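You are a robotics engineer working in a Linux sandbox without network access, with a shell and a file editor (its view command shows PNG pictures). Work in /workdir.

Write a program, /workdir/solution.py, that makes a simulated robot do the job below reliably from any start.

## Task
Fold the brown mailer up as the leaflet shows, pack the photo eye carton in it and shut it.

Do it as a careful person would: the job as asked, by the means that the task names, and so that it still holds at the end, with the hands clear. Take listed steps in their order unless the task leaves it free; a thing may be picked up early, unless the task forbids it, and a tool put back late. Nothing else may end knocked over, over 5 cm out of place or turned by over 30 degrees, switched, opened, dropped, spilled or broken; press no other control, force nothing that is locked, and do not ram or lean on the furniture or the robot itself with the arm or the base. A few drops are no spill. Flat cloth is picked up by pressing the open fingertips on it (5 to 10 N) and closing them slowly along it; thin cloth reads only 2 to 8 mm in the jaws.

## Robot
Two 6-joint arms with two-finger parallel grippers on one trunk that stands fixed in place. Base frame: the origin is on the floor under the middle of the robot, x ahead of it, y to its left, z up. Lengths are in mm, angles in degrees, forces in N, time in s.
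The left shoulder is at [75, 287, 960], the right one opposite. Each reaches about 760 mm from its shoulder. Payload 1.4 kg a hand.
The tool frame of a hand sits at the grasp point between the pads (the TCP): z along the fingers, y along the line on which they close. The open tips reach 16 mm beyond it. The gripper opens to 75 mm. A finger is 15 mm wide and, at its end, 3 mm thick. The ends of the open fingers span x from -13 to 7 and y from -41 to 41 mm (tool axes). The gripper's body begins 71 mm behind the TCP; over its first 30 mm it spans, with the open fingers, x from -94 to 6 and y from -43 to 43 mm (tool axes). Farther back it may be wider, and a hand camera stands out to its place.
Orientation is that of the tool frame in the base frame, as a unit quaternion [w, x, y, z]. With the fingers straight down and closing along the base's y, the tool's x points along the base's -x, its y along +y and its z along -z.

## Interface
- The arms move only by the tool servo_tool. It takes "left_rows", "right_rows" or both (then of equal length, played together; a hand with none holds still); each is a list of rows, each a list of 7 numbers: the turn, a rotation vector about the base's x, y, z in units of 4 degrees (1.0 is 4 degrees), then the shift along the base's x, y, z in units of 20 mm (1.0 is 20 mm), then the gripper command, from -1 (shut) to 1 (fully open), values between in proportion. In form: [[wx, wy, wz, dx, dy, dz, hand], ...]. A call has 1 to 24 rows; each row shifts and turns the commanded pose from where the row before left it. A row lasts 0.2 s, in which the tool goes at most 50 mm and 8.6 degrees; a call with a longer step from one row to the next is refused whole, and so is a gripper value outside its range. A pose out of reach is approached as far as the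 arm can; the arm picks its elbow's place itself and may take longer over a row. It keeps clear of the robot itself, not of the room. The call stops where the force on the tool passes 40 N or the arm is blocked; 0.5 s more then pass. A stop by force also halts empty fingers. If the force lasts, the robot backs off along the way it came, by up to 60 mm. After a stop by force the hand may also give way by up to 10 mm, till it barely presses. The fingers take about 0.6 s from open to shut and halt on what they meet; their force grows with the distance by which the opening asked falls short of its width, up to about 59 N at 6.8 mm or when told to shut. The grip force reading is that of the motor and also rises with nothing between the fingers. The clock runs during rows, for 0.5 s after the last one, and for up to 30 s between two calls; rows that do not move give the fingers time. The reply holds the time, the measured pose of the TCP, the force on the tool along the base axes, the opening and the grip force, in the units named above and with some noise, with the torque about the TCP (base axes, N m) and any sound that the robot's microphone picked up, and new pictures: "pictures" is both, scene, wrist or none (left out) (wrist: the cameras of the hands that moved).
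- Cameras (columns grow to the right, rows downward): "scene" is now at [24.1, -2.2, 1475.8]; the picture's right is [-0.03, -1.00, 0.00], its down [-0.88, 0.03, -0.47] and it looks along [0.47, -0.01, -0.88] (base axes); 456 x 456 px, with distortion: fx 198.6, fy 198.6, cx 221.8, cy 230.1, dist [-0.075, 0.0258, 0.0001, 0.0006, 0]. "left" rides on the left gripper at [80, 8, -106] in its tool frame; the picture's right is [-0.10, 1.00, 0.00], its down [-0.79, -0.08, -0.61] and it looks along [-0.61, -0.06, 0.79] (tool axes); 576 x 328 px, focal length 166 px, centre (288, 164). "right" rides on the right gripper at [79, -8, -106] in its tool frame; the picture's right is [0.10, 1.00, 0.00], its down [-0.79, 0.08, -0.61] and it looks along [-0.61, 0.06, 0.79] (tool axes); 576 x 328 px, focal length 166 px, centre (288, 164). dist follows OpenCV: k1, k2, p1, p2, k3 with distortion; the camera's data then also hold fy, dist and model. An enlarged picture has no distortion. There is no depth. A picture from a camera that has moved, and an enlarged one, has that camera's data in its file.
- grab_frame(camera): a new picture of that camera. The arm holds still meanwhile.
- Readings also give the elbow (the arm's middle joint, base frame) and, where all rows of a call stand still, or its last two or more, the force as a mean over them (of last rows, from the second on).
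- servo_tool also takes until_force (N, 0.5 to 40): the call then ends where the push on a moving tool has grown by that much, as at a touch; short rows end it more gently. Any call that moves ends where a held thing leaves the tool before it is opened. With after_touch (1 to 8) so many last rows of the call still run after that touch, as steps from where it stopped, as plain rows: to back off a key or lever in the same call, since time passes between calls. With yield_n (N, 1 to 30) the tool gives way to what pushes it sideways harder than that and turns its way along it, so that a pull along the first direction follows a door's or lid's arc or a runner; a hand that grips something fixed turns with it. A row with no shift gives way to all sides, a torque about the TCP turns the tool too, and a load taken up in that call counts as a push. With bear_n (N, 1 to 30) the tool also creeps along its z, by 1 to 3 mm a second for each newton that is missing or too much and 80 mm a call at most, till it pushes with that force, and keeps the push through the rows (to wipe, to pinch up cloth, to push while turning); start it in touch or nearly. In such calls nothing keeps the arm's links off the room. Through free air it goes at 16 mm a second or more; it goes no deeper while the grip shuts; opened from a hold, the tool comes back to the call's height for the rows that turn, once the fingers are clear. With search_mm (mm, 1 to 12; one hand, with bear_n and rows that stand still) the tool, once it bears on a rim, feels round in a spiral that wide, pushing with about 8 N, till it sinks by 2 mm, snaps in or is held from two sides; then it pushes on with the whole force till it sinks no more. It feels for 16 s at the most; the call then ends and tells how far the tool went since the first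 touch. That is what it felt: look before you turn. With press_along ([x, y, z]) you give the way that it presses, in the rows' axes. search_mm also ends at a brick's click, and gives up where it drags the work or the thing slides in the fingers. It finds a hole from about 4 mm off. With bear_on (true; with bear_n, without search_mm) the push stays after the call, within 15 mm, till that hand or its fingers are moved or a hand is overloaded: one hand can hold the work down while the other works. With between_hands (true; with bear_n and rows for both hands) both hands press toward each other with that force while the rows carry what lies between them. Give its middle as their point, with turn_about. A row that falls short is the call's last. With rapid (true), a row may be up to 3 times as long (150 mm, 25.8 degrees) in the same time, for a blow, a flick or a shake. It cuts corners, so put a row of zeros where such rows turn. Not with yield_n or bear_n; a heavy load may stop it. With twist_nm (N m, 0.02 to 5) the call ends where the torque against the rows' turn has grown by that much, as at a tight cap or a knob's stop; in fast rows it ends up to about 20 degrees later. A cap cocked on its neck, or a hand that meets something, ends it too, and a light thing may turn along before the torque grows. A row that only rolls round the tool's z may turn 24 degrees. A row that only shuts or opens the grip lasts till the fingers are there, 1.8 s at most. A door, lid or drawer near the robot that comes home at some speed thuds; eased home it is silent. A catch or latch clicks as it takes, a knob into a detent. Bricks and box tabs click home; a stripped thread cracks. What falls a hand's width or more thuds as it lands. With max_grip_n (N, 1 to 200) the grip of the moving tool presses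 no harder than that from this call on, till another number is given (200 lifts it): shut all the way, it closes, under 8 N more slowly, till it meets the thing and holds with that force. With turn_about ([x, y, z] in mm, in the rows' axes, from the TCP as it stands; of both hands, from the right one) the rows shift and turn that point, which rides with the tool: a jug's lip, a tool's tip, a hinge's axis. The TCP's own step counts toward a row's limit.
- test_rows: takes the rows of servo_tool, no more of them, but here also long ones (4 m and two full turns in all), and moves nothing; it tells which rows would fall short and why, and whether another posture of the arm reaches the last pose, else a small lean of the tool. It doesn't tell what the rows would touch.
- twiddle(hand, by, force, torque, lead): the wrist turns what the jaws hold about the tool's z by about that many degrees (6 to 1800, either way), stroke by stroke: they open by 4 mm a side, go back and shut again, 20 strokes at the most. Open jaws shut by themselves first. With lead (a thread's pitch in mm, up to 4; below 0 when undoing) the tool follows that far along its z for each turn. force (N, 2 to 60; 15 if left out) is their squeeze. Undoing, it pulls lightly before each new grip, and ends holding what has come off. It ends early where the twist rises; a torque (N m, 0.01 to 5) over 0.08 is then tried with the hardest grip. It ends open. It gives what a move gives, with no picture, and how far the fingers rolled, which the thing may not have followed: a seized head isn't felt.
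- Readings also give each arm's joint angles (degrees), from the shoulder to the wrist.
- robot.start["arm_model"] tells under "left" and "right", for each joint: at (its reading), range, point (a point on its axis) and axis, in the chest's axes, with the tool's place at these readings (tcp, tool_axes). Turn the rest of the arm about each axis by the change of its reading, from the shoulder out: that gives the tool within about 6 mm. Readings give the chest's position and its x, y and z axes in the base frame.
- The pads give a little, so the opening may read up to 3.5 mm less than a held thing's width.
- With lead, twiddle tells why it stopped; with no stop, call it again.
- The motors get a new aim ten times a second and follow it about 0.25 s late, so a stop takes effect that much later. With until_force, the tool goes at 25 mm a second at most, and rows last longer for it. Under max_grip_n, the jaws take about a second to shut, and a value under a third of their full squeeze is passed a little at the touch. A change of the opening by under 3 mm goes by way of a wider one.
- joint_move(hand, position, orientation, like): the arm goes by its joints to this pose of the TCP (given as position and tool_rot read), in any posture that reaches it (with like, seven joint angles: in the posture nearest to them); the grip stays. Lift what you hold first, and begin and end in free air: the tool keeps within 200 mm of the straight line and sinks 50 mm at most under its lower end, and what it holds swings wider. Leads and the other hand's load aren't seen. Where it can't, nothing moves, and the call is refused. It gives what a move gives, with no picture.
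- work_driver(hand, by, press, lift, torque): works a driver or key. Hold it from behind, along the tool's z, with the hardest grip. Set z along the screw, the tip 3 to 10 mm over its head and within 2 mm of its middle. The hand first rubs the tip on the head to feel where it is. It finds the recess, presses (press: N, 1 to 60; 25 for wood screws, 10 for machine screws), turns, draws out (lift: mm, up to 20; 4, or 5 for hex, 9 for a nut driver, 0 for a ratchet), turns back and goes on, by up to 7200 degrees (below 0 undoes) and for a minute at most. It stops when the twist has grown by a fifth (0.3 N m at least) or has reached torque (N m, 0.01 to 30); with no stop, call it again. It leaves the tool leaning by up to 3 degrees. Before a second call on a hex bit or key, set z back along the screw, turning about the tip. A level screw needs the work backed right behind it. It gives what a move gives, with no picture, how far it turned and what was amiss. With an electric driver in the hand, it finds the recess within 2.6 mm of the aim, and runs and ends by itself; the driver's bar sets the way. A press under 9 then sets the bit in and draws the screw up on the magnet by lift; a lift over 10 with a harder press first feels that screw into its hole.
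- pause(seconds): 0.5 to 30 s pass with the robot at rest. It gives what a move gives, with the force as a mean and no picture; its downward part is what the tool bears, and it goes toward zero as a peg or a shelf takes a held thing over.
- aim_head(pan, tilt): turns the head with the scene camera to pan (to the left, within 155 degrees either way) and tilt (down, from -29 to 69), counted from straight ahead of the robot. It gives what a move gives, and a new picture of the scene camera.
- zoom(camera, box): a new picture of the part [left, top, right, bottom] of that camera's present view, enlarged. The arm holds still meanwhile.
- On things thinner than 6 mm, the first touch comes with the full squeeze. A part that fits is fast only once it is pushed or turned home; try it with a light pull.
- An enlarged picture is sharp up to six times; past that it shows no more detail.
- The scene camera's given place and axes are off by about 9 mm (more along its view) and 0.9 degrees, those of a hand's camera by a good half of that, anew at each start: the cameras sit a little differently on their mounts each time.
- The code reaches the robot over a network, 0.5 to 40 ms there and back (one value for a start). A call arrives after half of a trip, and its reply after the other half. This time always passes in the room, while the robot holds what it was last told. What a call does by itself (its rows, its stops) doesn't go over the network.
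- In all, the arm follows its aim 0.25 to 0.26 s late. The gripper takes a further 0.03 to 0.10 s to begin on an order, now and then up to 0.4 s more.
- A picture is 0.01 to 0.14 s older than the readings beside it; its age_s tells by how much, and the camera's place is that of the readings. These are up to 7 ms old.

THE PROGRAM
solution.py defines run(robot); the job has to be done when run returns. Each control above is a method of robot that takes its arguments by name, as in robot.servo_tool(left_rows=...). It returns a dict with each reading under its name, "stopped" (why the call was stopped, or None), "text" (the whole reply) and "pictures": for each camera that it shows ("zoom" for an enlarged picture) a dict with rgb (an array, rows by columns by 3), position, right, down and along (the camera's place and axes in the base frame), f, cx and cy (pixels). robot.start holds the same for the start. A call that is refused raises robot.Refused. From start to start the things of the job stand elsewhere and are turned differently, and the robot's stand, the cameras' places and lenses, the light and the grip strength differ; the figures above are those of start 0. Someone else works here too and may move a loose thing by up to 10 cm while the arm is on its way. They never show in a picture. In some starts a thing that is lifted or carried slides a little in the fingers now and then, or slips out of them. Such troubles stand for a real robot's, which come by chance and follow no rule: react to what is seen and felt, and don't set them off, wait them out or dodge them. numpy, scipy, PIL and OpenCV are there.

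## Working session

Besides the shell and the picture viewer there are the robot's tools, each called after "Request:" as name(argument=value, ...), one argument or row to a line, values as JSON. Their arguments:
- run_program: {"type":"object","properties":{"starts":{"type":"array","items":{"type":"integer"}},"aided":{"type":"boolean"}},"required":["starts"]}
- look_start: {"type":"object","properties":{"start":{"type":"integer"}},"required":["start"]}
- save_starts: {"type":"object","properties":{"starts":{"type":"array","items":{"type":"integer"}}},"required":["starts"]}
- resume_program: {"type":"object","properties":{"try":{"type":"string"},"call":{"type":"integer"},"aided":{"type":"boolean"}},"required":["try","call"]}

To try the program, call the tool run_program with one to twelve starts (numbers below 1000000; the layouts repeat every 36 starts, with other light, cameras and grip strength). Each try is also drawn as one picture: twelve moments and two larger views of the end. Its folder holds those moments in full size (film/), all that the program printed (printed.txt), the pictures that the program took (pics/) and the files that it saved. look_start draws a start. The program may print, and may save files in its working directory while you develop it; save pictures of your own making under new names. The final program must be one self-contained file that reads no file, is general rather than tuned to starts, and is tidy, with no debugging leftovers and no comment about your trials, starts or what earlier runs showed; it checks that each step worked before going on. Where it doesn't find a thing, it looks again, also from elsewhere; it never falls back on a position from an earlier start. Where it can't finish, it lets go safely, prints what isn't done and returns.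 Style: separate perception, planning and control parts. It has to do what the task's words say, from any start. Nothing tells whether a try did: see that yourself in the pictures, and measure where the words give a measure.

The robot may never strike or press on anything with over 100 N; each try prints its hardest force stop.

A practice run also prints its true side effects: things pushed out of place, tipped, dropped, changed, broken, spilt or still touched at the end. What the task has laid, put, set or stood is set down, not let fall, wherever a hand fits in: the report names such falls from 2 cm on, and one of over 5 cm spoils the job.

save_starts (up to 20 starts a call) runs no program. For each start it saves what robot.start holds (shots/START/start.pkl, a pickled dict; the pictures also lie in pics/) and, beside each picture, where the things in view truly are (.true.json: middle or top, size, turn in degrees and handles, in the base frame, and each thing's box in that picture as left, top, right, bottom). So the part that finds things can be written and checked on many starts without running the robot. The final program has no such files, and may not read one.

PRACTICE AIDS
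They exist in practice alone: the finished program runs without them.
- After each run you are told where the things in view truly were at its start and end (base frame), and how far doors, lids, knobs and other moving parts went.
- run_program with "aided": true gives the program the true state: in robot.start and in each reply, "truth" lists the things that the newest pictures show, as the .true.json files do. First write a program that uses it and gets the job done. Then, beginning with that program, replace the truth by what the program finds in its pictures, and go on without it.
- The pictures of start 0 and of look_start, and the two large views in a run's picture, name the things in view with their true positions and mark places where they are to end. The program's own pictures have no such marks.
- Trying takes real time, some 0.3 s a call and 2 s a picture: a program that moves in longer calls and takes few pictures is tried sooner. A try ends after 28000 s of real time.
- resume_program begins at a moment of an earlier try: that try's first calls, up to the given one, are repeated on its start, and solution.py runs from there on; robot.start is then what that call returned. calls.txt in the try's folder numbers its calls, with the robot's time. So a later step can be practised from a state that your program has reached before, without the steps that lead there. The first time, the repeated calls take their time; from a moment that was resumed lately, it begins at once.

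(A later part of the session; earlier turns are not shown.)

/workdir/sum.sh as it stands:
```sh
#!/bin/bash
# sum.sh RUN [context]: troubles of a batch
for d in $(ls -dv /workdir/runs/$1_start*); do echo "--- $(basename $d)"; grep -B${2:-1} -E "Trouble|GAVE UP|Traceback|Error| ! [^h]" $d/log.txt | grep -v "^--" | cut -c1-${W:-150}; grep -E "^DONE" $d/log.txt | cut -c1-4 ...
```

Request:
run_program(
  starts=[93,94,92,96,59,61,111,85,78,87],
  aided=true,
)

```text
start 93: the program ran to its end; ended at 902 s after 524 calls; force stops 0; side effects: none; picture: runs/137_start93/film.png
truly, at the start (base frame, mm): brown mailer middle [366.0, 77.0, 731.0], turned -30.0 degrees; photo eye carton middle [589.0, -55.0, 743.0], turned 111.0 degrees; brown mailer inside top [368.0, 81.0, 733.0], turned -30.0 degrees; brown mailer left back ear middle [309.0, 206.0, 731.0], turned to 0.0 degrees (shut 90.0, open 0.0); brown mailer left outer wall middle [263.0, 138.0, 731.0], turned to -0.0 degrees (shut 90.0, open 0.0); brown mailer left wall top middle [237.0, 153.0, 731.0], turned to 0.0 degrees (shut 90.0, open 0.0); brown mailer left inner wall middle [212.0, 168.0, 731.0], turned to 0.0 degrees (shut 90.0, open 0.0); brown mailer left lid wing middle [363.0, 271.0, 731.0], turned to 0.0 degrees (shut 90.0, open 0.0); brown mailer back wall middle [408.0, 149.0, 731.0], turned to -0.0 degrees (shut 90.0, open 0.0); brown mailer left front ear middle [226.0, 65.0, 731.0], turned to -0.0 degrees (shut 90.0, open 0.0); brown mailer lid middle [449.0, 219.0, 731.0], turned to -0.0 degrees (shut 90.0, open 0.0); brown mailer front wall middle [324.0, 6.0, 731.0], turned to 0.0 degrees (shut 90.0, open 0.0); brown mailer tuck flap middle [489.0, 286.0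, 731.0], turned to -0.0 degrees (shut 90.0, open 0.0); brown mailer right back ear middle [506.0, 89.0, 731.0], turned to 0.0 degrees (shut 90.0, open 0.0); brown mailer right outer wall middle [470.0, 16.0, 731.0], turned to -0.0 degrees (shut 90.0, open 0.0); brown mailer right lid wing middle [537.0, 169.0, 731.0], turned to 0.0 degrees (shut 90.0, open 0.0)
truly, at the end (base frame, mm): brown mailer middle [387.0, 48.0, 731.0], turned -91.0 degrees; brown mailer inside top [391.0, 48.0, 733.0], turned -91.0 degrees; brown mailer left front ear middle [356.0, 139.0, 758.0], turned to 89.5 degrees (shut 90.0, open 0.0); brown mailer left wall top middle [389.0, 139.0, 785.0], turned to 83.7 degrees (shut 90.0, open 0.0); brown mailer left outer wall middle [389.0, 142.0, 758.0], turned to 89.5 degrees (shut 90.0, open 0.0); brown mailer left inner wall middle [389.0, 135.0, 759.0], turned to 95.4 degrees (shut 90.0, open 0.0); brown mailer left lid wing middle [388.0, 131.0, 763.0], turned to 88.8 degrees (shut 90.0, open 0.0); brown mailer left back ear middle [420.0, 138.0, 756.0], turned to 89.5 degrees (shut 90.0, open 0.0); leaflet middle [654.0, 451.0, 863.0], turned -40.0 degrees
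truly, parts that move: brown mailer left back ear turns from 90 (shut) to 0 (open) degrees: 0 at the start, -23.4 to 151.1 on the way, 89.5 at the end; brown mailer left outer wall turns from 90 (shut) to 0 (open) degrees: -0 at the start, -0 to 90.5 on the way, 89.5 at the end; brown mailer left wall top turns from 90 (shut) to 0 (open) degrees: 0 at the start, 0 to 98.9 on the way, 83.7 at the end; brown mailer left inner wall turns from 90 (shut) to 0 (open) degrees: 0 at the start, 0 to 110.8 on the way, 95.4 at the end; brown mailer left lid wing turns from 90 (shut) to 0 (open) degrees: 0 at the start, -0.3 to 165.2 on the way, 88.8 at the end; brown mailer back wall turns from 90 (shut) to 0 (open) degrees: -0 at the start, -0.1 to 148 on the way, 91.4 at the end; brown mailer left front ear turns from 90 (shut) to 0 (open) degrees: -0 at the start, -8 to 155 on the way, 89.5 at the end; brown mailer lid turns from 90 (shut) to 0 (open) degrees: -0 at the start, -41.2 to 91 on the way, 90.7 at the end

start 94: the program ran to its end; ended at 868 s after 532 calls; force stops 0; side effects: none; picture: runs/137_start94/film.png
truly, at the start (base frame, mm): brown mailer middle [286.0, 167.0, 731.0], turned -14.0 degrees; photo eye carton middle [553.0, -57.0, 743.0], turned 114.0 degrees; brown mailer inside top [287.0, 171.0, 733.0], turned -14.0 degrees; brown mailer lid middle [326.0, 327.0, 731.0], turned to -0.0 degrees (shut 90.0, open 0.0); brown mailer back wall middle [306.0, 248.0, 731.0], turned to -0.0 degrees (shut 90.0, open 0.0); brown mailer left lid wing middle [228.0, 353.0, 731.0], turned to 0.0 degrees (shut 90.0, open 0.0); brown mailer tuck flap middle [345.0, 402.0, 731.0], turned to -0.0 degrees (shut 90.0, open 0.0); brown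 mailer left back ear middle [195.0, 274.0, 731.0], turned to 0.0 degrees (shut 90.0, open 0.0); brown mailer right lid wing middle [425.0, 304.0, 731.0], turned to 0.0 degrees (shut 90.0, open 0.0); brown mailer right back ear middle [417.0, 219.0, 731.0], turned to 0.0 degrees (shut 90.0, open 0.0); brown mailer left outer wall middle [170.0, 196.0, 731.0], turned to -0.0 degrees (shut 90.0, open 0.0); brown mailer right outer wall middle [403.0, 138.0, 731.0], turned to -0.0 degrees (shut 90.0, open 0.0); brown mailer right wall top middle [432.0, 131.0, 731.0], turned to 0.0 degrees (shut 90.0, open 0.0); brown mailer front wall middle [266.0, 87.0, 731.0], turned to 0.0 degrees (shut 90.0, open 0.0); brown mailer left front ear middle [155.0, 116.0, 731.0], turned to -0.0 degrees (shut 90.0, open 0.0); brown mailer right inner wall middle [460.0, 124.0, 731.0], turned to 0.0 degrees (shut 90.0, open 0.0)
truly, at the end (base frame, mm): brown mailer middle [371.0, 63.0, 731.0], turned -91.0 degrees; brown mailer inside top [375.0, 63.0, 733.0], turned -91.0 degrees; brown mailer left wall top middle [373.0, 154.0, 785.0], turned to 84.2 degrees (shut 90.0, open 0.0); brown mailer left front ear middle [340.0, 154.0, 757.0], turned to 89.5 degrees (shut 90.0, open 0.0); brown mailer left outer wall middle [373.0, 157.0, 758.0], turned to 89.5 degrees (shut 90.0, open 0.0); brown mailer left inner wall middle [373.0, 150.0, 759.0], turned to 95.0 degrees (shut 90.0, open 0.0); brown mailer left lid wing middle [373.0, 146.0, 763.0], turned to 89.0 degrees (shut 90.0, open 0.0); brown mailer left back ear middle [404.0, 153.0, 756.0], turned to 89.5 degrees (shut 90.0, open 0.0); leaflet middle [639.0, 469.0, 863.0], turned -59.0 degrees
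truly, parts that move: brown mailer lid turns from 90 (shut) to 0 (open) degrees: -0 at the start, -40.2 to 91 on the way, 90.8 at the end; brown mailer back wall turns from 90 (shut) to 0 (open) degrees: -0 at the start, -0.1 to 150.5 on the way, 91.4 at the end; brown mailer left lid wing turns from 90 (shut) to 0 (open) degrees: 0 at the start, -0.5 to 172 on the way, 89 at the end; brown mailer tuck flap turns from 90 (shut) to 0 (open) degrees: -0 at the start, -0 to 120.5 on the way, 88.7 at the end; brown mailer left back ear turns from 90 (shut) to 0 (open) degrees: 0 at the start, -30 to 150.2 on the way, 89.5 at the end; brown mailer right lid wing turns from 90 (shut) to 0 (open) degrees: 0 at the start, -1.8 to 172 on the way, 94.6 at the end; brown mailer right back ear turns from 90 (shut) to 0 (open) degrees: 0 at the start, -16.4 to 154.3 on the way, 89.5 at the end; brown mailer left outer wall turns from 90 (shut) to 0 (open) degrees: -0 at the start, -0 to 90.5 on the way, 89.5 at the end

start 92: the program ran to its end; ended at 1941 s after 1166 calls; force stops 1, the hardest at 40 N; side effects: none; picture: runs/137_start92/film.png
truly, at the start (base frame, mm): brown mailer middle [472.0, 156.0, 731.0], turned -45.0 degrees; photo eye carton middle [687.0, -112.0, 743.0], turned 79.0 degrees; brown mailer inside top [475.0, 159.0, 733.0], turned -45.0 degrees; brown mailer left inner wall middle [346.0, 283.0, 731.0], turned to 0.0 degrees (shut 90.0, open 0.0); brown mailer left wall top middle [367.0, 262.0, 731.0], turned to 0.0 degrees (shut 90.0, open 0.0); brown mailer left back ear middle [449.0, 295.0, 731.0], turned to 0.0 degrees (shut 90.0, open 0.0); brown mailer left outer wall middle [388.0, 241.0, 731.0], turned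 to -0.0 degrees (shut 90.0, open 0.0); brown mailer left lid wing middle [518.0, 344.0, 731.0], turned to 0.0 degrees (shut 90.0, open 0.0); brown mailer left front ear middle [334.0, 179.0, 731.0], turned to -0.0 degrees (shut 90.0, open 0.0); brown mailer back wall middle [531.0, 214.0, 731.0], turned to -0.0 degrees (shut 90.0, open 0.0); brown mailer lid middle [589.0, 272.0, 731.0], turned to -0.0 degrees (shut 90.0, open 0.0); brown mailer front wall middle [414.0, 97.0, 731.0], turned to 0.0 degrees (shut 90.0, open 0.0); brown mailer tuck flap middle [644.0, 327.0, 731.0], turned to -0.0 degrees (shut 90.0, open 0.0); brown mailer right back ear middle [611.0, 132.0, 731.0], turned to 0.0 degrees (shut 90.0, open 0.0); brown mailer right lid wing middle [661.0, 201.0, 731.0], turned to 0.0 degrees (shut 90.0, open 0.0); brown mailer right outer wall middle [557.0, 71.0, 731.0], turned to -0.0 degrees (shut 90.0, open 0.0)
truly, at the end (base frame, mm): brown mailer middle [348.0, 154.0, 731.0], turned -90.0 degrees; photo eye carton middle [367.0, 191.0, 746.0], turned 90.0 degrees; brown mailer inside top [352.0, 154.0, 733.0], turned -90.0 degrees; brown mailer left lid wing middle [396.0, 250.0, 841.0], turned to 44.5 degrees (shut 90.0, open 0.0); brown mailer left wall top middle [348.0, 244.0, 785.0], turned to 82.6 degrees (shut 90.0, open 0.0); brown mailer left front ear middle [316.0, 244.0, 756.0], turned to 89.5 degrees (shut 90.0, open 0.0); brown mailer left outer wall middle [348.0, 247.0, 758.0], turned to 89.5 degrees (shut 90.0, open 0.0); brown mailer left inner wall middle [348.0, 240.0, 759.0], turned to 96.5 degrees (shut 90.0, open 0.0); brown mailer left back ear middle [381.0, 244.0, 758.0], turned to 89.5 degrees (shut 90.0, open 0.0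); brown mailer tuck flap middle [414.0, 154.0, 917.0], turned to 0.1 degrees (shut 90.0, open 0.0); brown mailer front wall middle [292.0, 154.0, 758.0], turned to 90.7 degrees (shut 90.0, open 0.0); brown mailer lid middle [410.0, 154.0, 839.0], turned to 0.6 degrees (shut 90.0, open 0.0); brown mailer back wall middle [406.0, 154.0, 758.0], turned to 86.7 degrees (shut 90.0, open 0.0)
truly, parts that move: brown mailer left inner wall turns from 90 (shut) to 0 (open) degrees: 0 at the start, 0 to 111.3 on the way, 96.5 at the end; brown mailer left wall top turns from 90 (shut) to 0 (open) degrees: 0 at the start, 0 to 98.8 on the way, 82.6 at the end; brown mailer left back ear turns from 90 (shut) to 0 (open) degrees: 0 at the start, -29.8 to 146.5 on the way, 89.5 at the end; brown mailer left outer wall turns from 90 (shut) to 0 (open) degrees: -0 at the start, -0.1 to 90.5 on the way, 89.5 at the end; brown mailer left lid wing turns from 90 (shut) to 0 (open) degrees: 0 at the start, -0.4 to 91.2 on the way, 44.5 at the end; brown mailer left front ear turns from 90 (shut) to 0 (open) degrees: -0 at the start, -30.1 to 155.9 on the way, 89.5 at the end; brown mailer back wall turns from 90 (shut) to 0 (open) degrees: -0 at the start, -0 to 150.6 on the way, 86.7 at the end; brown mailer lid turns from 90 (shut) to 0 (open) degrees: -0 at the start, -2.4 to 9.9 on the way, 0.6 at the end

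start 96: the program ran to its end; ended at 856 s after 520 calls; force stops 0; side effects: none; picture: runs/137_start96/film.png
truly, at the start (base frame, mm): brown mailer middle [268.0, 78.0, 731.0], turned -73.0 degrees; photo eye carton middle [415.0, -144.0, 743.0], turned -57.0 degrees; brown mailer inside top [271.0, 79.0, 733.0], turned -73.0 degrees; brown mailer right inner wall middle [319.0, -94.0, 731.0], turned to 0.0 degrees (shut 90.0, open 0.0); brown mailer right wall top middle [311.0, -66.0, 731.0], turned to 0.0 degrees (shut 90.0, open 0.0); brown mailer left back ear middle [313.0, 211.0, 731.0], turned to 0.0 degrees (shut 90.0, open 0.0); brown mailer left lid wing middle [397.0, 223.0, 731.0], turned to 0.0 degrees (shut 90.0, open 0.0); brown mailer right outer wall middle [302.0, -37.0, 731.0], turned to -0.0 degrees (shut 90.0, open 0.0); brown mailer back wall middle [347.0, 102.0, 731.0], turned to -0.0 degrees (shut 90.0, open 0.0); brown mailer lid middle [425.0, 125.0, 731.0], turned to -0.0 degrees (shut 90.0, open 0.0); brown mailer right front ear middle [222.0, -55.0, 731.0], turned to -0.0 degrees (shut 90.0, open 0.0); brown mailer right back ear middle [379.0, -8.0, 731.0], turned to 0.0 degrees (shut 90.0, open 0.0); brown mailer left outer wall middle [233.0, 193.0, 731.0], turned to -0.0 degrees (shut 90.0, open 0.0); brown mailer left wall top middle [224.0, 222.0, 731.0], turned to 0.0 degrees (shut 90.0, open 0.0); brown mailer tuck flap middle [499.0, 148.0, 731.0], turned to -0.0 degrees (shut 90.0, open 0.0); brown mailer left inner wall middle [216.0, 250.0, 731.0], turned to 0.0 degrees (shut 90.0, open 0.0)
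truly, at the end (base frame, mm): brown mailer middle [371.0, 69.0, 731.0], turned -84.0 degrees; brown mailer inside top [375.0, 69.0, 733.0], turned -84.0 degrees; brown mailer left wall top middle [362.0, 158.0, 785.0], turned to 83.7 degrees (shut 90.0, open 0.0); brown mailer left front ear middle [330.0, 155.0, 757.0], turned to 89.5 degrees (shut 90.0, open 0.0); brown mailer left outer wall middle [362.0, 162.0, 758.0], turned to 89.5 degrees (shut 90.0, open 0.0); brown mailer left inner wall middle [362.0, 154.0, 759.0], turned to 95.4 degrees (shut 90.0, open 0.0); brown mailer left lid wing middle [363.0, 150.0, 763.0], turned to 89.0 degrees (shut 90.0, open 0.0); brown mailer left back ear middle [393.0, 161.0, 756.0], turned to 89.5 degrees (shut 90.0, open 0.0); leaflet middle [621.0, 397.0, 863.0], turned -37.0 degrees
truly, parts that move: brown mailer right inner wall turns from 90 (shut) to 0 (open) degrees: 0 at the start, -0.3 to 107.5 on the way, 95.2 at the end; brown mailer right wall top turns from 90 (shut) to 0 (open) degrees: 0 at the start, -0.6 to 99.2 on the way, 84 at the end; brown mailer left back ear turns from 90 (shut) to 0 (open) degrees: 0 at the start, -27.5 to 149.9 on the way, 89.5 at the end; brown mailer left lid wing turns from 90 (shut) to 0 (open) degrees: 0 at the start, 0 to 169.2 on the way, 89 at the end; brown mailer right outer wall turns from 90 (shut) to 0 (open) degrees: -0 at the start, -0 to 90.5 on the way, 89.5 at the end; brown mailer back wall turns from 90 (shut) to 0 (open) degrees: -0 at the start, -0.2 to 149.4 on the way, 91.4 at the end; brown mailer lid turns from 90 (shut) to 0 (open) degrees: -0 at the start, -39.6 to 91 on the way, 90.8 at the end; brown mailer right front ear turns from 90 (shut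) to 0 (open) degrees: -0 at the start, -27.9 to 159.8 on the way, 89.5 at the end

start 59: the program ran to its end; ended at 872 s after 518 calls; force stops 0; side effects: none; picture: runs/137_start59/film.png
truly, at the start (base frame, mm): brown mailer middle [357.0, 146.0, 731.0], turned -57.0 degrees; photo eye carton middle [488.0, -100.0, 743.0], turned -155.0 degrees; brown mailer inside top [360.0, 148.0, 733.0], turned -57.0 degrees; brown mailer left outer wall middle [292.0, 247.0, 731.0], turned to -0.0 degrees (shut 90.0, open 0.0); brown mailer left back ear middle [364.0, 287.0, 731.0], turned to 0.0 degrees (shut 90.0, open 0.0); brown mailer back wall middle [427.0, 191.0, 731.0], turned to -0.0 degrees (shut 90.0, open 0.0); brown mailer left wall top middle [276.0, 272.0, 731.0], turned to 0.0 degrees (shut 90.0, open 0.0); brown mailer left front ear middle [226.0, 199.0, 731.0], turned to -0.0 degrees (shut 90.0, open 0.0); brown mailer front wall middle [287.0, 102.0, 731.0], turned to 0.0 degrees (shut 90.0, open 0.0); brown mailer left inner wall middle [260.0, 297.0, 731.0], turned to 0.0 degrees (shut 90.0, open 0.0); brown mailer left lid wing middle [441.0, 321.0, 731.0], turned to 0.0 degrees (shut 90.0, open 0.0); brown mailer lid middle [495.0, 235.0, 731.0], turned to -0.0 degrees (shut 90.0, open 0.0); brown mailer right outer wall middle [421.0, 45.0, 731.0], turned to -0.0 degrees (shut 90.0, open 0.0); brown mailer right back ear middle [487.0, 94.0, 731.0], turned to 0.0 degrees (shut 90.0, open 0.0); brown mailer right front ear middle [350.0, 6.0, 731.0], turned to -0.0 degrees (shut 90.0, open 0.0); brown mailer right wall top middle [437.0, 20.0, 731.0], turned to 0.0 degrees (shut 90.0, open 0.0)
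truly, at the end (base frame, mm): brown mailer middle [371.0, 65.0, 731.0], turned -86.0 degrees; brown mailer inside top [375.0, 66.0, 733.0], turned -86.0 degrees; brown mailer left wall top middle [365.0, 155.0, 785.0], turned to 81.2 degrees (shut 90.0, open 0.0); brown mailer left front ear middle [332.0, 153.0, 759.0], turned to 89.5 degrees (shut 90.0, open 0.0); brown mailer left outer wall middle [365.0, 159.0, 758.0], turned to 89.5 degrees (shut 90.0, open 0.0); brown mailer left inner wall middle [366.0, 151.0, 760.0], turned to 97.9 degrees (shut 90.0, open 0.0); brown mailer left lid wing middle [366.0, 147.0, 763.0], turned to 88.8 degrees (shut 90.0, open 0.0); brown mailer left back ear middle [397.0, 157.0, 756.0], turned to 89.5 degrees (shut 90.0, open 0.0); brown mailer front wall middle [313.0, 61.0, 758.0], turned to 85.3 degrees (shut 90.0, open 0.0); brown mailer lid middle [371.0, 65.0, 782.0], turned to 90.8 degrees (shut 90.0, open 0.0); brown mailer tuck flap middle [317.0, 62.0, 757.0], turned to 88.6 degrees (shut 90.0, open 0.0)
truly, parts that move: brown mailer left outer wall turns from 90 (shut) to 0 (open) degrees: -0 at the start, -0 to 90.5 on the way, 89.5 at the end; brown mailer left back ear turns from 90 (shut) to 0 (open) degrees: 0 at the start, -28.2 to 152.9 on the way, 89.5 at the end; brown mailer back wall turns from 90 (shut) to 0 (open) degrees: -0 at the start, -0.2 to 150 on the way, 91.4 at the end; brown mailer left wall top turns from 90 (shut) to 0 (open) degrees: 0 at the start, 0 to 98.6 on the way, 81.2 at the end; brown mailer left front ear turns from 90 (shut) to 0 (open) degrees: -0 at the start, -18.6 to 155 on the way, 89.5 at the end; brown mailer front wall turns from 90 (shut) to 0 (open) degrees: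 0 at the start, -3.6 to 143.7 on the way, 85.3 at the end; brown mailer left inner wall turns from 90 (shut) to 0 (open) degrees: 0 at the start, 0 to 112.9 on the way, 97.9 at the end; brown mailer left lid wing turns from 90 (shut) to 0 (open) degrees: 0 at the start, -0.6 to 166.7 on the way, 88.8 at the end

start 61: the program ran to its end; ended at 853 s after 507 calls; force stops 0; side effects: none; picture: runs/137_start61/film.png
truly, at the start (base frame, mm): brown mailer middle [313.0, 104.0, 731.0], turned -40.0 degrees; photo eye carton middle [480.0, -133.0, 743.0], turned -81.0 degrees; brown mailer inside top [316.0, 107.0, 733.0], turned -40.0 degrees; brown mailer back wall middle [367.0, 167.0, 731.0], turned to -0.0 degrees (shut 90.0, open 0.0); brown mailer lid middle [419.0, 229.0, 731.0], turned to -0.0 degrees (shut 90.0, open 0.0); brown mailer left back ear middle [278.0, 240.0, 731.0], turned to 0.0 degrees (shut 90.0, open 0.0); brown mailer left lid wing middle [343.0, 295.0, 731.0], turned to 0.0 degrees (shut 90.0, open 0.0); brown mailer left outer wall middle [221.0, 181.0, 731.0], turned to -0.0 degrees (shut 90.0, open 0.0); brown mailer right back ear middle [453.0, 92.0, 731.0], turned to 0.0 degrees (shut 90.0, open 0.0); brown mailer right lid wing middle [497.0, 164.0, 731.0], turned to 0.0 degrees (shut 90.0, open 0.0); brown mailer left wall top middle [199.0, 201.0, 731.0], turned to 0.0 degrees (shut 90.0, open 0.0); brown mailer tuck flap middle [470.0, 288.0, 731.0], turned to -0.0 degrees (shut 90.0, open 0.0); brown mailer right outer wall middle [404.0, 26.0, 731.0], turned to -0.0 degrees (shut 90.0, open 0.0); brown mailer front wall middle [259.0, 40.0, 731.0], turned to 0.0 degrees (shut 90.0, open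 0.0); brown mailer left inner wall middle [176.0, 220.0, 731.0], turned to 0.0 degrees (shut 90.0, open 0.0); brown mailer right wall top middle [427.0, 6.0, 731.0], turned to 0.0 degrees (shut 90.0, open 0.0)
truly, at the end (base frame, mm): brown mailer middle [387.0, 56.0, 731.0], turned -90.0 degrees; brown mailer inside top [391.0, 56.0, 733.0], turned -90.0 degrees; brown mailer left wall top middle [387.0, 146.0, 785.0], turned to 82.9 degrees (shut 90.0, open 0.0); brown mailer left front ear middle [355.0, 147.0, 758.0], turned to 89.5 degrees (shut 90.0, open 0.0); brown mailer left outer wall middle [388.0, 150.0, 758.0], turned to 89.5 degrees (shut 90.0, open 0.0); brown mailer left inner wall middle [387.0, 143.0, 759.0], turned to 96.3 degrees (shut 90.0, open 0.0); brown mailer left lid wing middle [387.0, 139.0, 763.0], turned to 88.8 degrees (shut 90.0, open 0.0); brown mailer left back ear middle [419.0, 146.0, 756.0], turned to 89.5 degrees (shut 90.0, open 0.0)
truly, parts that move: brown mailer back wall turns from 90 (shut) to 0 (open) degrees: -0 at the start, -0.1 to 148.6 on the way, 91.4 at the end; brown mailer lid turns from 90 (shut) to 0 (open) degrees: -0 at the start, -40.5 to 91 on the way, 90.9 at the end; brown mailer left back ear turns from 90 (shut) to 0 (open) degrees: 0 at the start, -25.5 to 151 on the way, 89.5 at the end; brown mailer left lid wing turns from 90 (shut) to 0 (open) degrees: 0 at the start, 0 to 163.1 on the way, 88.8 at the end; brown mailer left outer wall turns from 90 (shut) to 0 (open) degrees: -0 at the start, -0 to 90.5 on the way, 89.5 at the end; brown mailer right back ear turns from 90 (shut) to 0 (open) degrees: 0 at the start, -12.2 to 156.6 on the way, 89.5 at the end; brown mailer right lid wing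 turns from 90 (shut) to 0 (open) degrees: 0 at the start, -12.9 to 172 on the way, 92.6 at the end; brown mailer left wall top turns from 90 (shut) to 0 (open) degrees: 0 at the start, 0 to 99 on the way, 82.9 at the end

start 111: the program ran to its end; ended at 1002 s after 711 calls; force stops 0; side effects: none; picture: runs/137_start111/film.png
truly, at the start (base frame, mm): brown mailer middle [381.0, -27.0, 731.0], turned -36.0 degrees; photo eye carton middle [602.0, -206.0, 743.0], turned 87.0 degrees; brown mailer inside top [383.0, -24.0, 733.0], turned -36.0 degrees; brown mailer left wall top middle [259.0, 61.0, 731.0], turned to 0.0 degrees (shut 90.0, open 0.0); brown mailer left outer wall middle [283.0, 43.0, 731.0], turned to -0.0 degrees (shut 90.0, open 0.0); brown mailer left inner wall middle [235.0, 78.0, 731.0], turned to 0.0 degrees (shut 90.0, open 0.0); brown mailer right front ear middle [426.0, -161.0, 731.0], turned to -0.0 degrees (shut 90.0, open 0.0); brown mailer left back ear middle [336.0, 106.0, 731.0], turned to 0.0 degrees (shut 90.0, open 0.0); brown mailer left front ear middle [240.0, -26.0, 731.0], turned to -0.0 degrees (shut 90.0, open 0.0); brown mailer front wall middle [332.0, -94.0, 731.0], turned to 0.0 degrees (shut 90.0, open 0.0); brown mailer back wall middle [429.0, 40.0, 731.0], turned to -0.0 degrees (shut 90.0, open 0.0); brown mailer left lid wing middle [396.0, 166.0, 731.0], turned to 0.0 degrees (shut 90.0, open 0.0); brown mailer right outer wall middle [478.0, -98.0, 731.0], turned to -0.0 degrees (shut 90.0, open 0.0); brown mailer right wall top middle [502.0, -115.0, 731.0], turned to 0.0 degrees (shut 90.0, open 0.0); brown mailer right inner wall middle [526.0, -132.0, 731.0], turned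 to 0.0 degrees (shut 90.0, open 0.0); brown mailer lid middle [477.0, 106.0, 731.0], turned to -0.0 degrees (shut 90.0, open 0.0)
truly, at the end (base frame, mm): brown mailer middle [373.0, 20.0, 731.0], turned -90.0 degrees; brown mailer inside top [377.0, 20.0, 733.0], turned -90.0 degrees; brown mailer right wall top middle [374.0, -70.0, 785.0], turned to 83.9 degrees (shut 90.0, open 0.0); brown mailer right front ear middle [341.0, -70.0, 758.0], turned to 89.5 degrees (shut 90.0, open 0.0); brown mailer left wall top middle [373.0, 111.0, 785.0], turned to 84.4 degrees (shut 90.0, open 0.0); brown mailer left front ear middle [340.0, 110.0, 758.0], turned to 89.5 degrees (shut 90.0, open 0.0); brown mailer right outer wall middle [374.0, -73.0, 758.0], turned to 89.5 degrees (shut 90.0, open 0.0); brown mailer left outer wall middle [373.0, 114.0, 758.0], turned to 89.5 degrees (shut 90.0, open 0.0); brown mailer right inner wall middle [373.0, -66.0, 759.0], turned to 95.3 degrees (shut 90.0, open 0.0); brown mailer right lid wing middle [373.0, -61.0, 763.0], turned to 91.4 degrees (shut 90.0, open 0.0); brown mailer left inner wall middle [373.0, 107.0, 759.0], turned to 94.7 degrees (shut 90.0, open 0.0); brown mailer right back ear middle [405.0, -70.0, 756.0], turned to 89.5 degrees (shut 90.0, open 0.0); brown mailer left lid wing middle [373.0, 103.0, 763.0], turned to 89.0 degrees (shut 90.0, open 0.0); leaflet middle [637.0, 324.0, 863.0], turned -62.0 degrees
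truly, parts that move: brown mailer left wall top turns from 90 (shut) to 0 (open) degrees: 0 at the start, 0 to 99.2 on the way, 84.4 at the end; brown mailer left outer wall turns from 90 (shut) to 0 (open) degrees: -0 at the start, -0 to 90.5 on the way, 89.5 at the end; brown mailer left inner wall turns from 90 (shut) to 0 (open) degrees: 0 at the start, 0 to 110.1 on the way, 94.7 at the end; brown mailer right front ear turns from 90 (shut) to 0 (open) degrees: -0 at the start, -32 to 158.3 on the way, 89.5 at the end; brown mailer left back ear turns from 90 (shut) to 0 (open) degrees: 0 at the start, -36.2 to 152.3 on the way, 89.5 at the end; brown mailer left front ear turns from 90 (shut) to 0 (open) degrees: -0 at the start, -32 to 157 on the way, 89.5 at the end; brown mailer front wall turns from 90 (shut) to 0 (open) degrees: 0 at the start, -2.1 to 148.5 on the way, 87.9 at the end; brown mailer back wall turns from 90 (shut) to 0 (open) degrees: -0 at the start, -0.1 to 150.8 on the way, 91.4 at the end

start 85: the program ran to its end; ended at 1019 s after 636 calls; force stops 0; side effects: none; picture: runs/137_start85/film.png
truly, at the start (base frame, mm): brown mailer middle [393.0, 168.0, 731.0], turned -80.0 degrees; photo eye carton middle [558.0, -59.0, 743.0], turned -128.0 degrees; brown mailer inside top [397.0, 168.0, 733.0], turned -80.0 degrees; brown mailer left front ear middle [293.0, 267.0, 731.0], turned to -0.0 degrees (shut 90.0, open 0.0); brown mailer left outer wall middle [373.0, 286.0, 731.0], turned to -0.0 degrees (shut 90.0, open 0.0); brown mailer left wall top middle [368.0, 315.0, 731.0], turned to 0.0 degrees (shut 90.0, open 0.0); brown mailer left inner wall middle [363.0, 344.0, 731.0], turned to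 0.0 degrees (shut 90.0, open 0.0); brown mailer front wall middle [312.0, 154.0, 731.0], turned to 0.0 degrees (shut 90.0, open 0.0); brown mailer left back ear middle [454.0, 295.0, 731.0], turned to 0.0 degrees (shut 90.0, open 0.0); brown mailer back wall middle [475.0, 182.0, 731.0], turned to -0.0 degrees (shut 90.0, open 0.0); brown mailer right front ear middle [332.0, 41.0, 731.0], turned to -0.0 degrees (shut 90.0, open 0.0); brown mailer right outer wall middle [414.0, 49.0, 731.0], turned to -0.0 degrees (shut 90.0, open 0.0); brown mailer left lid wing middle [540.0, 296.0, 731.0], turned to 0.0 degrees (shut 90.0, open 0.0); brown mailer lid middle [556.0, 196.0, 731.0], turned to -0.0 degrees (shut 90.0, open 0.0); brown mailer right wall top middle [419.0, 20.0, 731.0], turned to 0.0 degrees (shut 90.0, open 0.0); brown mailer right back ear middle [493.0, 69.0, 731.0], turned to 0.0 degrees (shut 90.0, open 0.0)
truly, at the end (base frame, mm): brown mailer middle [383.0, 115.0, 731.0], turned -92.0 degrees; brown mailer inside top [387.0, 114.0, 733.0], turned -92.0 degrees; leaflet middle [503.0, 535.0, 863.0], turned -27.0 degrees; brown mailer left front ear middle [352.0, 206.0, 759.0], turned to 89.4 degrees (shut 90.0, open 0.0); brown mailer left wall top middle [387.0, 205.0, 785.0], turned to 89.0 degrees (shut 90.0, open 0.0); brown mailer left outer wall middle [387.0, 208.0, 758.0], turned to 89.5 degrees (shut 90.0, open 0.0); brown mailer left inner wall middle [387.0, 201.0, 759.0], turned to 90.2 degrees (shut 90.0, open 0.0); brown mailer left lid wing middle [386.0, 197.0, 763.0], turned to 89.4 degrees (shut 90.0, open 0.0); brown mailer left back ear middle [418.0, 203.0, 756.0], turned to 89.5 degrees (shut 90.0, open 0.0); brown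 mailer front wall middle [324.0, 117.0, 758.0], turned to 84.5 degrees (shut 90.0, open 0.0); brown mailer tuck flap middle [329.0, 117.0, 757.0], turned to 88.6 degrees (shut 90.0, open 0.0); brown mailer lid middle [383.0, 115.0, 782.0], turned to 90.8 degrees (shut 90.0, open 0.0)
truly, parts that move: brown mailer left front ear turns from 90 (shut) to 0 (open) degrees: -0 at the start, -21.6 to 156.8 on the way, 89.4 at the end; brown mailer left outer wall turns from 90 (shut) to 0 (open) degrees: -0 at the start, -0 to 90.5 on the way, 89.5 at the end; brown mailer left wall top turns from 90 (shut) to 0 (open) degrees: 0 at the start, 0 to 98.9 on the way, 89 at the end; brown mailer left inner wall turns from 90 (shut) to 0 (open) degrees: 0 at the start, 0 to 111.5 on the way, 90.2 at the end; brown mailer front wall turns from 90 (shut) to 0 (open) degrees: 0 at the start, -5.7 to 144.9 on the way, 84.5 at the end; brown mailer left back ear turns from 90 (shut) to 0 (open) degrees: 0 at the start, -28.9 to 150.1 on the way, 89.5 at the end; brown mailer back wall turns from 90 (shut) to 0 (open) degrees: -0 at the start, -0 to 150.2 on the way, 91.4 at the end; brown mailer right front ear turns from 90 (shut) to 0 (open) degrees: -0 at the start, -21.6 to 159.1 on the way, 89.4 at the end

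start 78: the program ran to its end; ended at 1371 s after 851 calls; force stops 0; side effects: none; picture: runs/137_start78/film.png
truly, at the start (base frame, mm): brown mailer middle [499.0, 119.0, 731.0], turned 18.0 degrees; photo eye carton middle [634.0, -73.0, 743.0], turned -117.0 degrees; brown mailer inside top [498.0, 122.0, 733.0], turned 18.0 degrees; brown mailer left back ear middle [365.0, 161.0, 731.0], turned to 0.0 degrees (shut 90.0, open 0.0); brown mailer left inner wall middle [329.0, 63.0, 731.0], turned to 0.0 degrees (shut 90.0, open 0.0); brown mailer left wall top middle [357.0, 72.0, 731.0], turned to 0.0 degrees (shut 90.0, open 0.0); brown mailer left lid wing middle [352.0, 245.0, 731.0], turned to 0.0 degrees (shut 90.0, open 0.0); brown mailer left outer wall middle [385.0, 81.0, 731.0], turned to -0.0 degrees (shut 90.0, open 0.0); brown mailer back wall middle [474.0, 198.0, 731.0], turned to -0.0 degrees (shut 90.0, open 0.0); brown mailer left front ear middle [416.0, 5.0, 731.0], turned to -0.0 degrees (shut 90.0, open 0.0); brown mailer lid middle [448.0, 275.0, 731.0], turned to -0.0 degrees (shut 90.0, open 0.0); brown mailer tuck flap middle [424.0, 349.0, 731.0], turned to -0.0 degrees (shut 90.0, open 0.0); brown mailer front wall middle [525.0, 40.0, 731.0], turned to 0.0 degrees (shut 90.0, open 0.0); brown mailer right lid wing middle [544.0, 307.0, 731.0], turned to 0.0 degrees (shut 90.0, open 0.0); brown mailer right back ear middle [583.0, 232.0, 731.0], turned to 0.0 degrees (shut 90.0, open 0.0); brown mailer right outer wall middle [613.0, 156.0, 731.0], turned to -0.0 degrees (shut 90.0, open 0.0)
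truly, at the end (base frame, mm): brown mailer middle [391.0, 118.0, 731.0], turned -94.0 degrees; photo eye carton middle [389.0, 100.0, 746.0], turned -96.0 degrees; brown mailer inside top [395.0, 118.0, 733.0], turned -94.0 degrees; brown mailer left front ear middle [365.0, 211.0, 758.0], turned to 89.5 degrees (shut 90.0, open 0.0); brown mailer left wall top middle [398.0, 208.0, 785.0], turned to 83.4 degrees (shut 90.0, open 0.0); brown mailer left outer wall middle [398.0, 212.0, 758.0], turned to 89.5 degrees (shut 90.0, open 0.0); brown mailer left inner wall middle [398.0, 205.0, 759.0], turned to 95.8 degrees (shut 90.0, open 0.0); brown mailer left lid wing middle [397.0, 200.0, 763.0], turned to 90.4 degrees (shut 90.0, open 0.0); brown mailer left back ear middle [429.0, 206.0, 756.0], turned to 89.5 degrees (shut 90.0, open 0.0); brown mailer front wall middle [334.0, 123.0, 758.0], turned to 87.4 degrees (shut 90.0, open 0.0); brown mailer tuck flap middle [337.0, 122.0, 757.0], turned to 88.7 degrees (shut 90.0, open 0.0); brown mailer lid middle [391.0, 118.0, 782.0], turned to 90.8 degrees (shut 90.0, open 0.0)
truly, parts that move: brown mailer left back ear turns from 90 (shut) to 0 (open) degrees: 0 at the start, -27 to 150.6 on the way, 89.5 at the end; brown mailer left inner wall turns from 90 (shut) to 0 (open) degrees: 0 at the start, 0 to 110.5 on the way, 95.8 at the end; brown mailer left wall top turns from 90 (shut) to 0 (open) degrees: 0 at the start, 0 to 98.8 on the way, 83.4 at the end; brown mailer left lid wing turns from 90 (shut) to 0 (open) degrees: 0 at the start, -0.1 to 172 on the way, 90.4 at the end; brown mailer left outer wall turns from 90 (shut) to 0 (open) degrees: -0 at the start, -0 to 90.5 on the way, 89.5 at the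 end; brown mailer back wall turns from 90 (shut) to 0 (open) degrees: -0 at the start, -0.2 to 149.1 on the way, 91.4 at the end; brown mailer left front ear turns from 90 (shut) to 0 (open) degrees: -0 at the start, -25.5 to 153 on the way, 89.5 at the end; brown mailer lid turns from 90 (shut) to 0 (open) degrees: -0 at the start, -41.6 to 91 on the way, 90.8 at the end

start 87: the program ran to its end; ended at 919 s after 555 calls; force stops 0; side effects: none; picture: runs/137_start87/film.png
truly, at the start (base frame, mm): brown mailer middle [346.0, 192.0, 731.0], turned -65.0 degrees; photo eye carton middle [676.0, -93.0, 743.0], turned -143.0 degrees; brown mailer inside top [349.0, 193.0, 733.0], turned -65.0 degrees; brown mailer left outer wall middle [295.0, 301.0, 731.0], turned to -0.0 degrees (shut 90.0, open 0.0); brown mailer front wall middle [271.0, 157.0, 731.0], turned to 0.0 degrees (shut 90.0, open 0.0); brown mailer left front ear middle [224.0, 262.0, 731.0], turned to -0.0 degrees (shut 90.0, open 0.0); brown mailer back wall middle [421.0, 227.0, 731.0], turned to -0.0 degrees (shut 90.0, open 0.0); brown mailer left wall top middle [283.0, 328.0, 731.0], turned to 0.0 degrees (shut 90.0, open 0.0); brown mailer left back ear middle [372.0, 330.0, 731.0], turned to 0.0 degrees (shut 90.0, open 0.0); brown mailer left inner wall middle [271.0, 354.0, 731.0], turned to 0.0 degrees (shut 90.0, open 0.0); brown mailer right outer wall middle [396.0, 83.0, 731.0], turned to -0.0 degrees (shut 90.0, open 0.0); brown mailer right front ear middle [319.0, 53.0, 731.0], turned to -0.0 degrees (shut 90.0, open 0.0); brown mailer lid middle [495.0, 261.0, 731.0], turned to -0.0 degrees (shut 90.0, open 0.0); brown mailer left lid wing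 middle [454.0, 353.0, 731.0], turned to 0.0 degrees (shut 90.0, open 0.0); brown mailer right back ear middle [468.0, 122.0, 731.0], turned to 0.0 degrees (shut 90.0, open 0.0); brown mailer right wall top middle [408.0, 56.0, 731.0], turned to 0.0 degrees (shut 90.0, open 0.0)
truly, at the end (base frame, mm): brown mailer middle [388.0, 117.0, 731.0], turned -90.0 degrees; brown mailer inside top [392.0, 117.0, 733.0], turned -90.0 degrees; brown mailer left wall top middle [388.0, 207.0, 784.0], turned to 92.7 degrees (shut 90.0, open 0.0); brown mailer left front ear middle [355.0, 207.0, 757.0], turned to 89.5 degrees (shut 90.0, open 0.0); brown mailer left outer wall middle [388.0, 211.0, 758.0], turned to 89.5 degrees (shut 90.0, open 0.0); brown mailer left inner wall middle [388.0, 204.0, 758.0], turned to 86.5 degrees (shut 90.0, open 0.0); brown mailer left lid wing middle [388.0, 198.0, 763.0], turned to 92.1 degrees (shut 90.0, open 0.0); brown mailer left back ear middle [419.0, 207.0, 756.0], turned to 89.5 degrees (shut 90.0, open 0.0); brown mailer front wall middle [330.0, 117.0, 758.0], turned to 88.3 degrees (shut 90.0, open 0.0); brown mailer tuck flap middle [334.0, 117.0, 757.0], turned to 88.9 degrees (shut 90.0, open 0.0); brown mailer lid middle [388.0, 117.0, 782.0], turned to 90.7 degrees (shut 90.0, open 0.0)
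truly, parts that move: brown mailer left outer wall turns from 90 (shut) to 0 (open) degrees: -0 at the start, -0 to 90.5 on the way, 89.5 at the end; brown mailer front wall turns from 90 (shut) to 0 (open) degrees: 0 at the start, -6.4 to 147.7 on the way, 88.3 at the end; brown mailer left front ear turns from 90 (shut) to 0 (open) degrees: -0 at the start, -28.6 to 157.1 on the way, 89.5 at the end; brown mailer back wall turns from 90 (shut) to 0 (open) degrees: -0 at the start, -0.1 to 150.8 on the way, 91.4 at the end; brown mailer left wall top turns from 90 (shut) to 0 (open) degrees: 0 at the start, 0 to 98.7 on the way, 92.7 at the end; brown mailer left back ear turns from 90 (shut) to 0 (open) degrees: 0 at the start, -30.1 to 151.6 on the way, 89.5 at the end; brown mailer left inner wall turns from 90 (shut) to 0 (open) degrees: 0 at the start, 0 to 110.8 on the way, 86.5 at the end; brown mailer right outer wall turns from 90 (shut) to 0 (open) degrees: -0 at the start, -0 to 90.5 on the way, 89.5 at the end
```

```bash
cd /workdir && W=170 ./sum.sh 137 1 | cut -c1-170; grep -c SABOTAGE runs/137*/log.txt | tr '\n' ' '
```

```text
--- 137_start59
DONE track 6.0 raise_back:l32 calls 518 real 1136s cpu 97s sim 871s 

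--- 137_start61
DONE track 7.0 calls 507 real 1144s cpu 119s sim 852s 

--- 137_start78
#416 carton carton_offset [697. -42.  70.] 26 2.5 err[-6.3  4.1]-2 z13 tilt0
   #424 ! stopped in row 18 (right hand): the arm was blocked; the commanded pose is now the measured one
   stop r [198.9 125.   35.7] F [ 0.1 -4.4  0. ] q [  7.  55.  89.  27.  50. 108.] in follow
Trouble in the step "pack the carton": stopped in row 18 (right hand): the arm was blocked; the commanded pose is now the measured one.
#650 look lid_is_shut 0.87 err[-1.2  1.1]-0.1 mv[ 2. -2.]-0 B93/? lid51/51 flap83/45
Trouble in the step "shut the lid": the lid does not stay shut.
DONE track 8.0 calls 851 real 1731s cpu 256s sim 1370s 

--- 137_start85
#214 look fold_side 0.89 err[-0.2  0.1]-0.0 mv[ 3. -6.]-0 Lo19/?
   #216 ! left hand out of reach, approached as far as the arm can: row 1 (row 1: the arm would meet the robot's body; s
   stop r [ 64.4 -56.5  11.8] F [1.4 5.1 3.1] q [  26.   51.   86.   49.   51. -105.] in settle
Trouble in the step "lock the side wall on the left": an arm came too near to the robot.
#235 look pinch_front 0.89 err[-0.4  0.6]-0.3 mv[-1.  4.]0 F87/88 Lt25/1
   #237 ! left hand out of reach, approached as far as the arm can: row 1 (row 1: the arm would meet the robot's body; s
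   stop r [ 63.2 -58.5  23.9] F [-0.1 -3.6  5.8] q [  26.   50.   85.   52.   52. -105.] in settle
Trouble in the step "lock the side wall on the left": an arm came too near to the robot.
 #456 r [ 13.9  57.8 155.9] e [ 1.9 24.7 13.6] 5d o74.8 g1 f10 
Trouble in the step "shut the lid": the card does not give way.
DONE track 6.0 raise_back:l33 calls 636 real 1310s cpu 140s sim 1019s 

--- 137_start87
#208 look fold_side 0.86 err[0.2 0.6]0.0 mv[-2. -6.]-0 Lo17/?
   #209 ! left hand out of reach, approached as far as the arm can: row 6 (row 6: the arm would meet the robot's body; s
   stop r [ 62.7 -57.4  14.7] F [0.6 5.4 4.4] q [  29.   49.   88.   45.   54. -102.] in follow
Trouble in the step "lock the side wall on the left": an arm came too near to the robot.
DONE track 7.0 raise_back:l34 calls 555 real 1186s cpu 109s sim 918s 

--- 137_start92
#106 look calibrate 0.91 err[-0.5  0.6]-0.3 mv[ 1. -1.]0 
   #117 ! stopped in row 11 (left hand): the force on the tool passed its limit at 40 N (the readings are from after the
   stop r [ 62.7 -84.   11.4] F [ 1.  -1.8  1.5] q [ 31.  42. 124. -13.  74.  86.] in follow
Trouble in the step "crease the front and back walls": stopped in row 11 (left hand): the force on the tool passed its limit at 40 N (the readings are from after the stop
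#328 look side_stands 0.90 err[-1.5  0.7]-0.1 mv[-14.  -2.]2 B83/83 RF83/86 RB81/? Ro47/50 Ri-6/1
Trouble in the step "lock the side wall on the right": the tabs have not clicked home.
#584 look lean_on 0.91 err[-1.3  1.2]-0.1 mv[ 1. -1.]0 
Trouble in the step "fold the left wing": the wing sticks out.
#778 look lean_on 0.89 err[-1.8  1.2]-0.1 mv[ 2. -1.]0 
Trouble in the step "fold the left wing": the wing sticks out.
#962 look lean_on 0.92 err[-1.6  0.9]-0.0 mv[ 1. -1.]0 
Trouble in the step "fold the left wing": the wing sticks out.
#1164 look lean_on 0.91 err[-1.5  0.9]0.2 mv[ 1. -1.]-0 
Trouble in the step "fold the left wing": the wing sticks out.
GAVE UP fold the left wing Lo=90 Lt=83 Li=96 Lw=44 LF=90 LB=90 Ro=90 Rt=95 F=91 B=87 lid=1 RF=90 RB=90 Ri=84 flap=0 Rw=-1
track 2.0 raise_back:l33 calls 1166 real 2207s cpu 234s sim 1941s 

--- 137_start93
DONE track 5.0 calls 524 real 1170s cpu 117s sim 901s 

--- 137_start94
DONE track 6.0 raise_back:l33 calls 532 real 1074s cpu 91s sim 868s 

--- 137_start96
DONE track 7.0 calls 520 real 1062s cpu 80s sim 855s 

--- 137_start111
#301 carton carton_offset [ 550. -294.  258.] 26 0.8 err[1.  2.8]-1 z13 tilt0
Trouble in the step "pack the carton": the carton is not between the fingers.
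#514 look lid_is_shut 0.80 err[-0.4  1.4]-0.1 mv[ 1. -2.]-0 B92/? lid85/? flap91/?
Trouble in the step "shut the lid": the lid does not stay shut.
DONE track 7.0 raise_back:l34 calls 711 real 1199s cpu 88s sim 1001s 

runs/137_start111/log.txt:1 runs/137_start59/log.txt:0 runs/137_start61/log.txt:0 runs/137_start78/log.txt:1 runs/137_start85/log.txt:0 runs/137_start87/log.txt:0 runs/137_start92/log.txt:0 runs/137_start93/log.txt:0 runs/137_start94/log.txt:0 runs/137_start96/log.txt:0 
```

```bash
cd /workdir && grep places runs/137_start92/log.txt; sed -n '/== .* pack/,$p' runs/137_start92/log.txt | cut -c1-140 | head -70
```

```text
places d249 1 sc(398,87,-60) wa(374,87,-54) le(422,34,-54) ri(386,172,-90) li(350,149,-90) 0.4
places d249 0 sc(398,87,-60) wa(374,87,-54) le(422,34,-54) ri(386,172,-90) li(350,149,-90) 0.4
places d249 1 sc(398,87,-60) wa(374,87,-54) le(422,34,-54) ri(386,172,-90) li(350,149,-90) 0.4
places d249 0 sc(398,87,-60) wa(374,87,-54) le(422,34,-54) ri(386,172,-90) li(350,149,-90) 0.4
== #366 pack t1003
#370 look bring 0.92 err[-1.6  1.5]0.0 mv[-2. -0.]0 F89/90
#374 look pack 0.94 err[-1.5  1.1]-0.0 mv[ 1. -1.]0 
#375 carton carton_is_packed None None inf 
#376 carton find_carton [ 614. -163.   77.] 26 -0.4 err[-0.9  1.1]0 z13 tilt0
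transfer -1.2 back [ 0.7 -0.   0.7] x [ 0.7  0.  -0.7]
transfer 0.6 back [ 0.6 -0.   0.8] x [ 0.8  0.  -0.6]
#379 carton carton_offset [ 614. -163.   77.] 26 1.5 err[-0.9  1.1]0 z13 tilt0
#387 carton find_carton [536. -57.  91.] 26 0.9 err[-0.6  0.4]1 z13 tilt0
#388 look reach_carton 0.94 err[-1.5  1.1]-0.1 mv[ 2. -1.]0 
#389 carton find_carton [536. -57.  91.] 26 -0.3 err[-0.6  0.4]1 z13 tilt0
transfer 0.6 back [ 0.6 -0.   0.8] x [ 0.8  0.  -0.6]
#392 carton carton_offset [531. -51.  90.] 26 0.9 err[6.3 5.7]0 z13 tilt0
#402 look pack 0.92 err[-1.8  1.2]0.0 mv[ 2. -1.]-0 
#412 look pack 0.93 err[-1.3  0.9]-0.0 mv[ 0. -2.]-0 
#413 carton carton_is_packed [349. 136.  90.] 26 0.1 err[0.2 0. ]-0 z16 tilt0
== #413 fold_wing_l t1063
#414 look lean_on 0.94 err[-1.3  0.9]0.0 mv[ 1. -1.]0 
#424 look lean_on 0.92 err[-1.5  0.9]0.1 mv[ 2. -1.]-0 
#425 look fold_wing 0.91 err[-1.6  0.9]0.1 mv[ 2. -1.]-0 Lw-0/?
#436 look fold_wing 0.90 err[-1.6  1.1]0.1 mv[ 6. -3.]1 lid-1/-0 Lw48/?
#440 look lean_on 0.91 err[-1.4  1. ]-0.1 mv[ 5. -2.]-0 
#449 look lean_on 0.87 err[-1.6  1.3]-0.2 mv[ 1. -1.]0 
#461 look fold_wing -0.21 -0.02 0.75 err[-1.1  0.4]-0.2 mv[ 29. -13.]3 lid1/1 Lw44/?
#465 look lean_on 0.73 err[-1.1  0.7]-0.2 mv[17. -3.]-0 
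#466 look pinch_front 0.74 err[-1.2  0.9]-0.1 mv[ 1. -1.]0 
#481 look pinch_front 0.60 0.59 0.61 0.62 0.59 err[-1.4  1.5]0.2 mv[ 1. -4.]0 F89/90
#484 look bring 0.84 err[-1.2  1. ]-0.1 mv[-1. -3.]0 F90/90
#488 look lean_on 0.93 err[-1.2  0.8]-0.2 mv[ 1. -1.]0 
#495 look lean_on 0.91 err[-1.4  0.8]-0.0 mv[ 1. -1.]0 
#507 look fold_wing -0.16 -0.16 0.70 err[-1.4  0.8]-0.1 mv[30. -9.]1 lid1/2 Lw45/?
#511 look lean_on 0.75 err[-1.4  1.1]-0.1 mv[19. -3.]0 
#512 look pinch_front 0.75 err[-1.4  0.9]-0.2 mv[ 1. -1.]0 
#526 look pinch_front 0.60 0.60 0.60 0.61 0.62 err[-1.8  0.8]-0.1 mv[ 2. -2.]1 F90/90
#529 look bring 0.87 err[-1.3  0.8]-0.1 mv[-2. -2.]0 F90/90
#533 look lean_on 0.92 err[-1.1  0.8]-0.1 mv[ 1. -1.]0 
#542 look lean_on 0.91 err[-1.3  0.8]-0.2 mv[ 1. -1.]0 
#554 look fold_wing -0.50 -0.47 0.70 err[-1.5  0.8]-0.2 mv[ 46. -12.]0 lid0/0 Lw46/?
#558 look lean_on 0.78 err[-1.7  0.8]-0.2 mv[20. -3.]-0 
#559 look pinch_front 0.76 err[-1.5  0.9]-0.2 mv[ 2. -1.]0 
#567 look pinch_front 0.66 err[-1.5  0.7]0.1 mv[ 1. -2.]0 F90/90
#570 look bring 0.85 err[-1.4  1.2]0.0 mv[-4. -3.]1 F90/90
#574 look lean_on 0.93 err[-1.5  1.4]0.1 mv[ 1. -1.]-0 
#584 look lean_on 0.91 err[-1.3  1.2]-0.1 mv[ 1. -1.]0 
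Trouble in the step "fold the left wing": the wing sticks out.
#588 look attempt 0.92 err[-1.4  1. ]-0.2 mv[ 3. -1.]-0 
#589 look lean_on 0.93 err[-1.4  0.9]-0.2 mv[ 1. -1.]0 
#599 look lean_on 0.90 err[-1.6  1. ]-0.2 mv[ 2. -1.]0 
#600 look fold_wing 0.89 err[-1.6  1. ]-0.3 mv[ 2. -1.]0 Lw46/?
#614 look fold_wing -0.49 -0.47 0.73 err[-1.4  0.6]-0.2 mv[ 46. -13.]1 lid-0/0 Lw45/?
#618 look lean_on 0.78 err[-1.6  0.9]0.1 mv[19. -3.]-0 
#619 look pinch_front 0.74 err[-1.5  0.9]0.1 mv[ 2. -1.]-0 
#628 look pinch_front 0.60 0.65 0.68 err[-1.4  0.9]-0.1 mv[ 1. -3.]1 F90/90
#631 look bring 0.89 err[-1.3  1.1]0.2 mv[-4. -4.]0 F90/90
#635 look lean_on 0.94 err[-1.4  1.1]0.2 mv[ 1. -1.]-0 
#645 look lean_on 0.91 err[-1.4  0.9]0.1 mv[ 1. -1.]-0 
#657 look fold_wing -0.53 -0.54 0.71 err[-1.6  0.3]-0.1 mv[ 46. -10.]-1 lid0/0 Lw45/?
#661 look lean_on 0.77 err[-1.4  1.1]-0.2 mv[20. -5.]1 
#662 look pinch_front 0.74 err[-1.2  1.2]-0.1 mv[ 1. -1.]0 
#670 look pinch_front 0.61 err[-1.3  1. ]-0.2 mv[ 2. -3.]1 F90/90
#673 look bring 0.87 err[-1.3  1.1]0.0 mv[-4. -2.]0 F90/91
#677 look lean_on 0.93 err[-1.1  1.1]-0.0 mv[ 1. -1.]0 
#687 look lean_on 0.91 err[-1.4  1.1]-0.2 mv[ 1. -1.]0 
#700 look fold_wing -0.52 -0.47 0.73 err[-1.5  0.8]-0.1 mv[ 45. -12.]-0 lid0/1 Lw45/?
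#704 look lean_on 0.78 err[-1.6  0.8]-0.2 mv[23. -3.]1 
#705 look pinch_front 0.76 err[-1.4  0.8]-0.2 mv[ 2. -1.]0 
#714 look pinch_front 0.66 err[-1.3  0.9]-0.2 mv[ 2. -3.]0 F90/90
#717 look bring 0.88 err[-1.3  1. ]-0.2 mv[-3. -3.]0 F90/90
#721 look lean_on 0.92 err[-1.4  1.2]-0.2 mv[ 1. -1.]0 
#731 look lean_on 0.91 err[-1.4  1.1]-0.2 mv[ 1. -1.]0 
```

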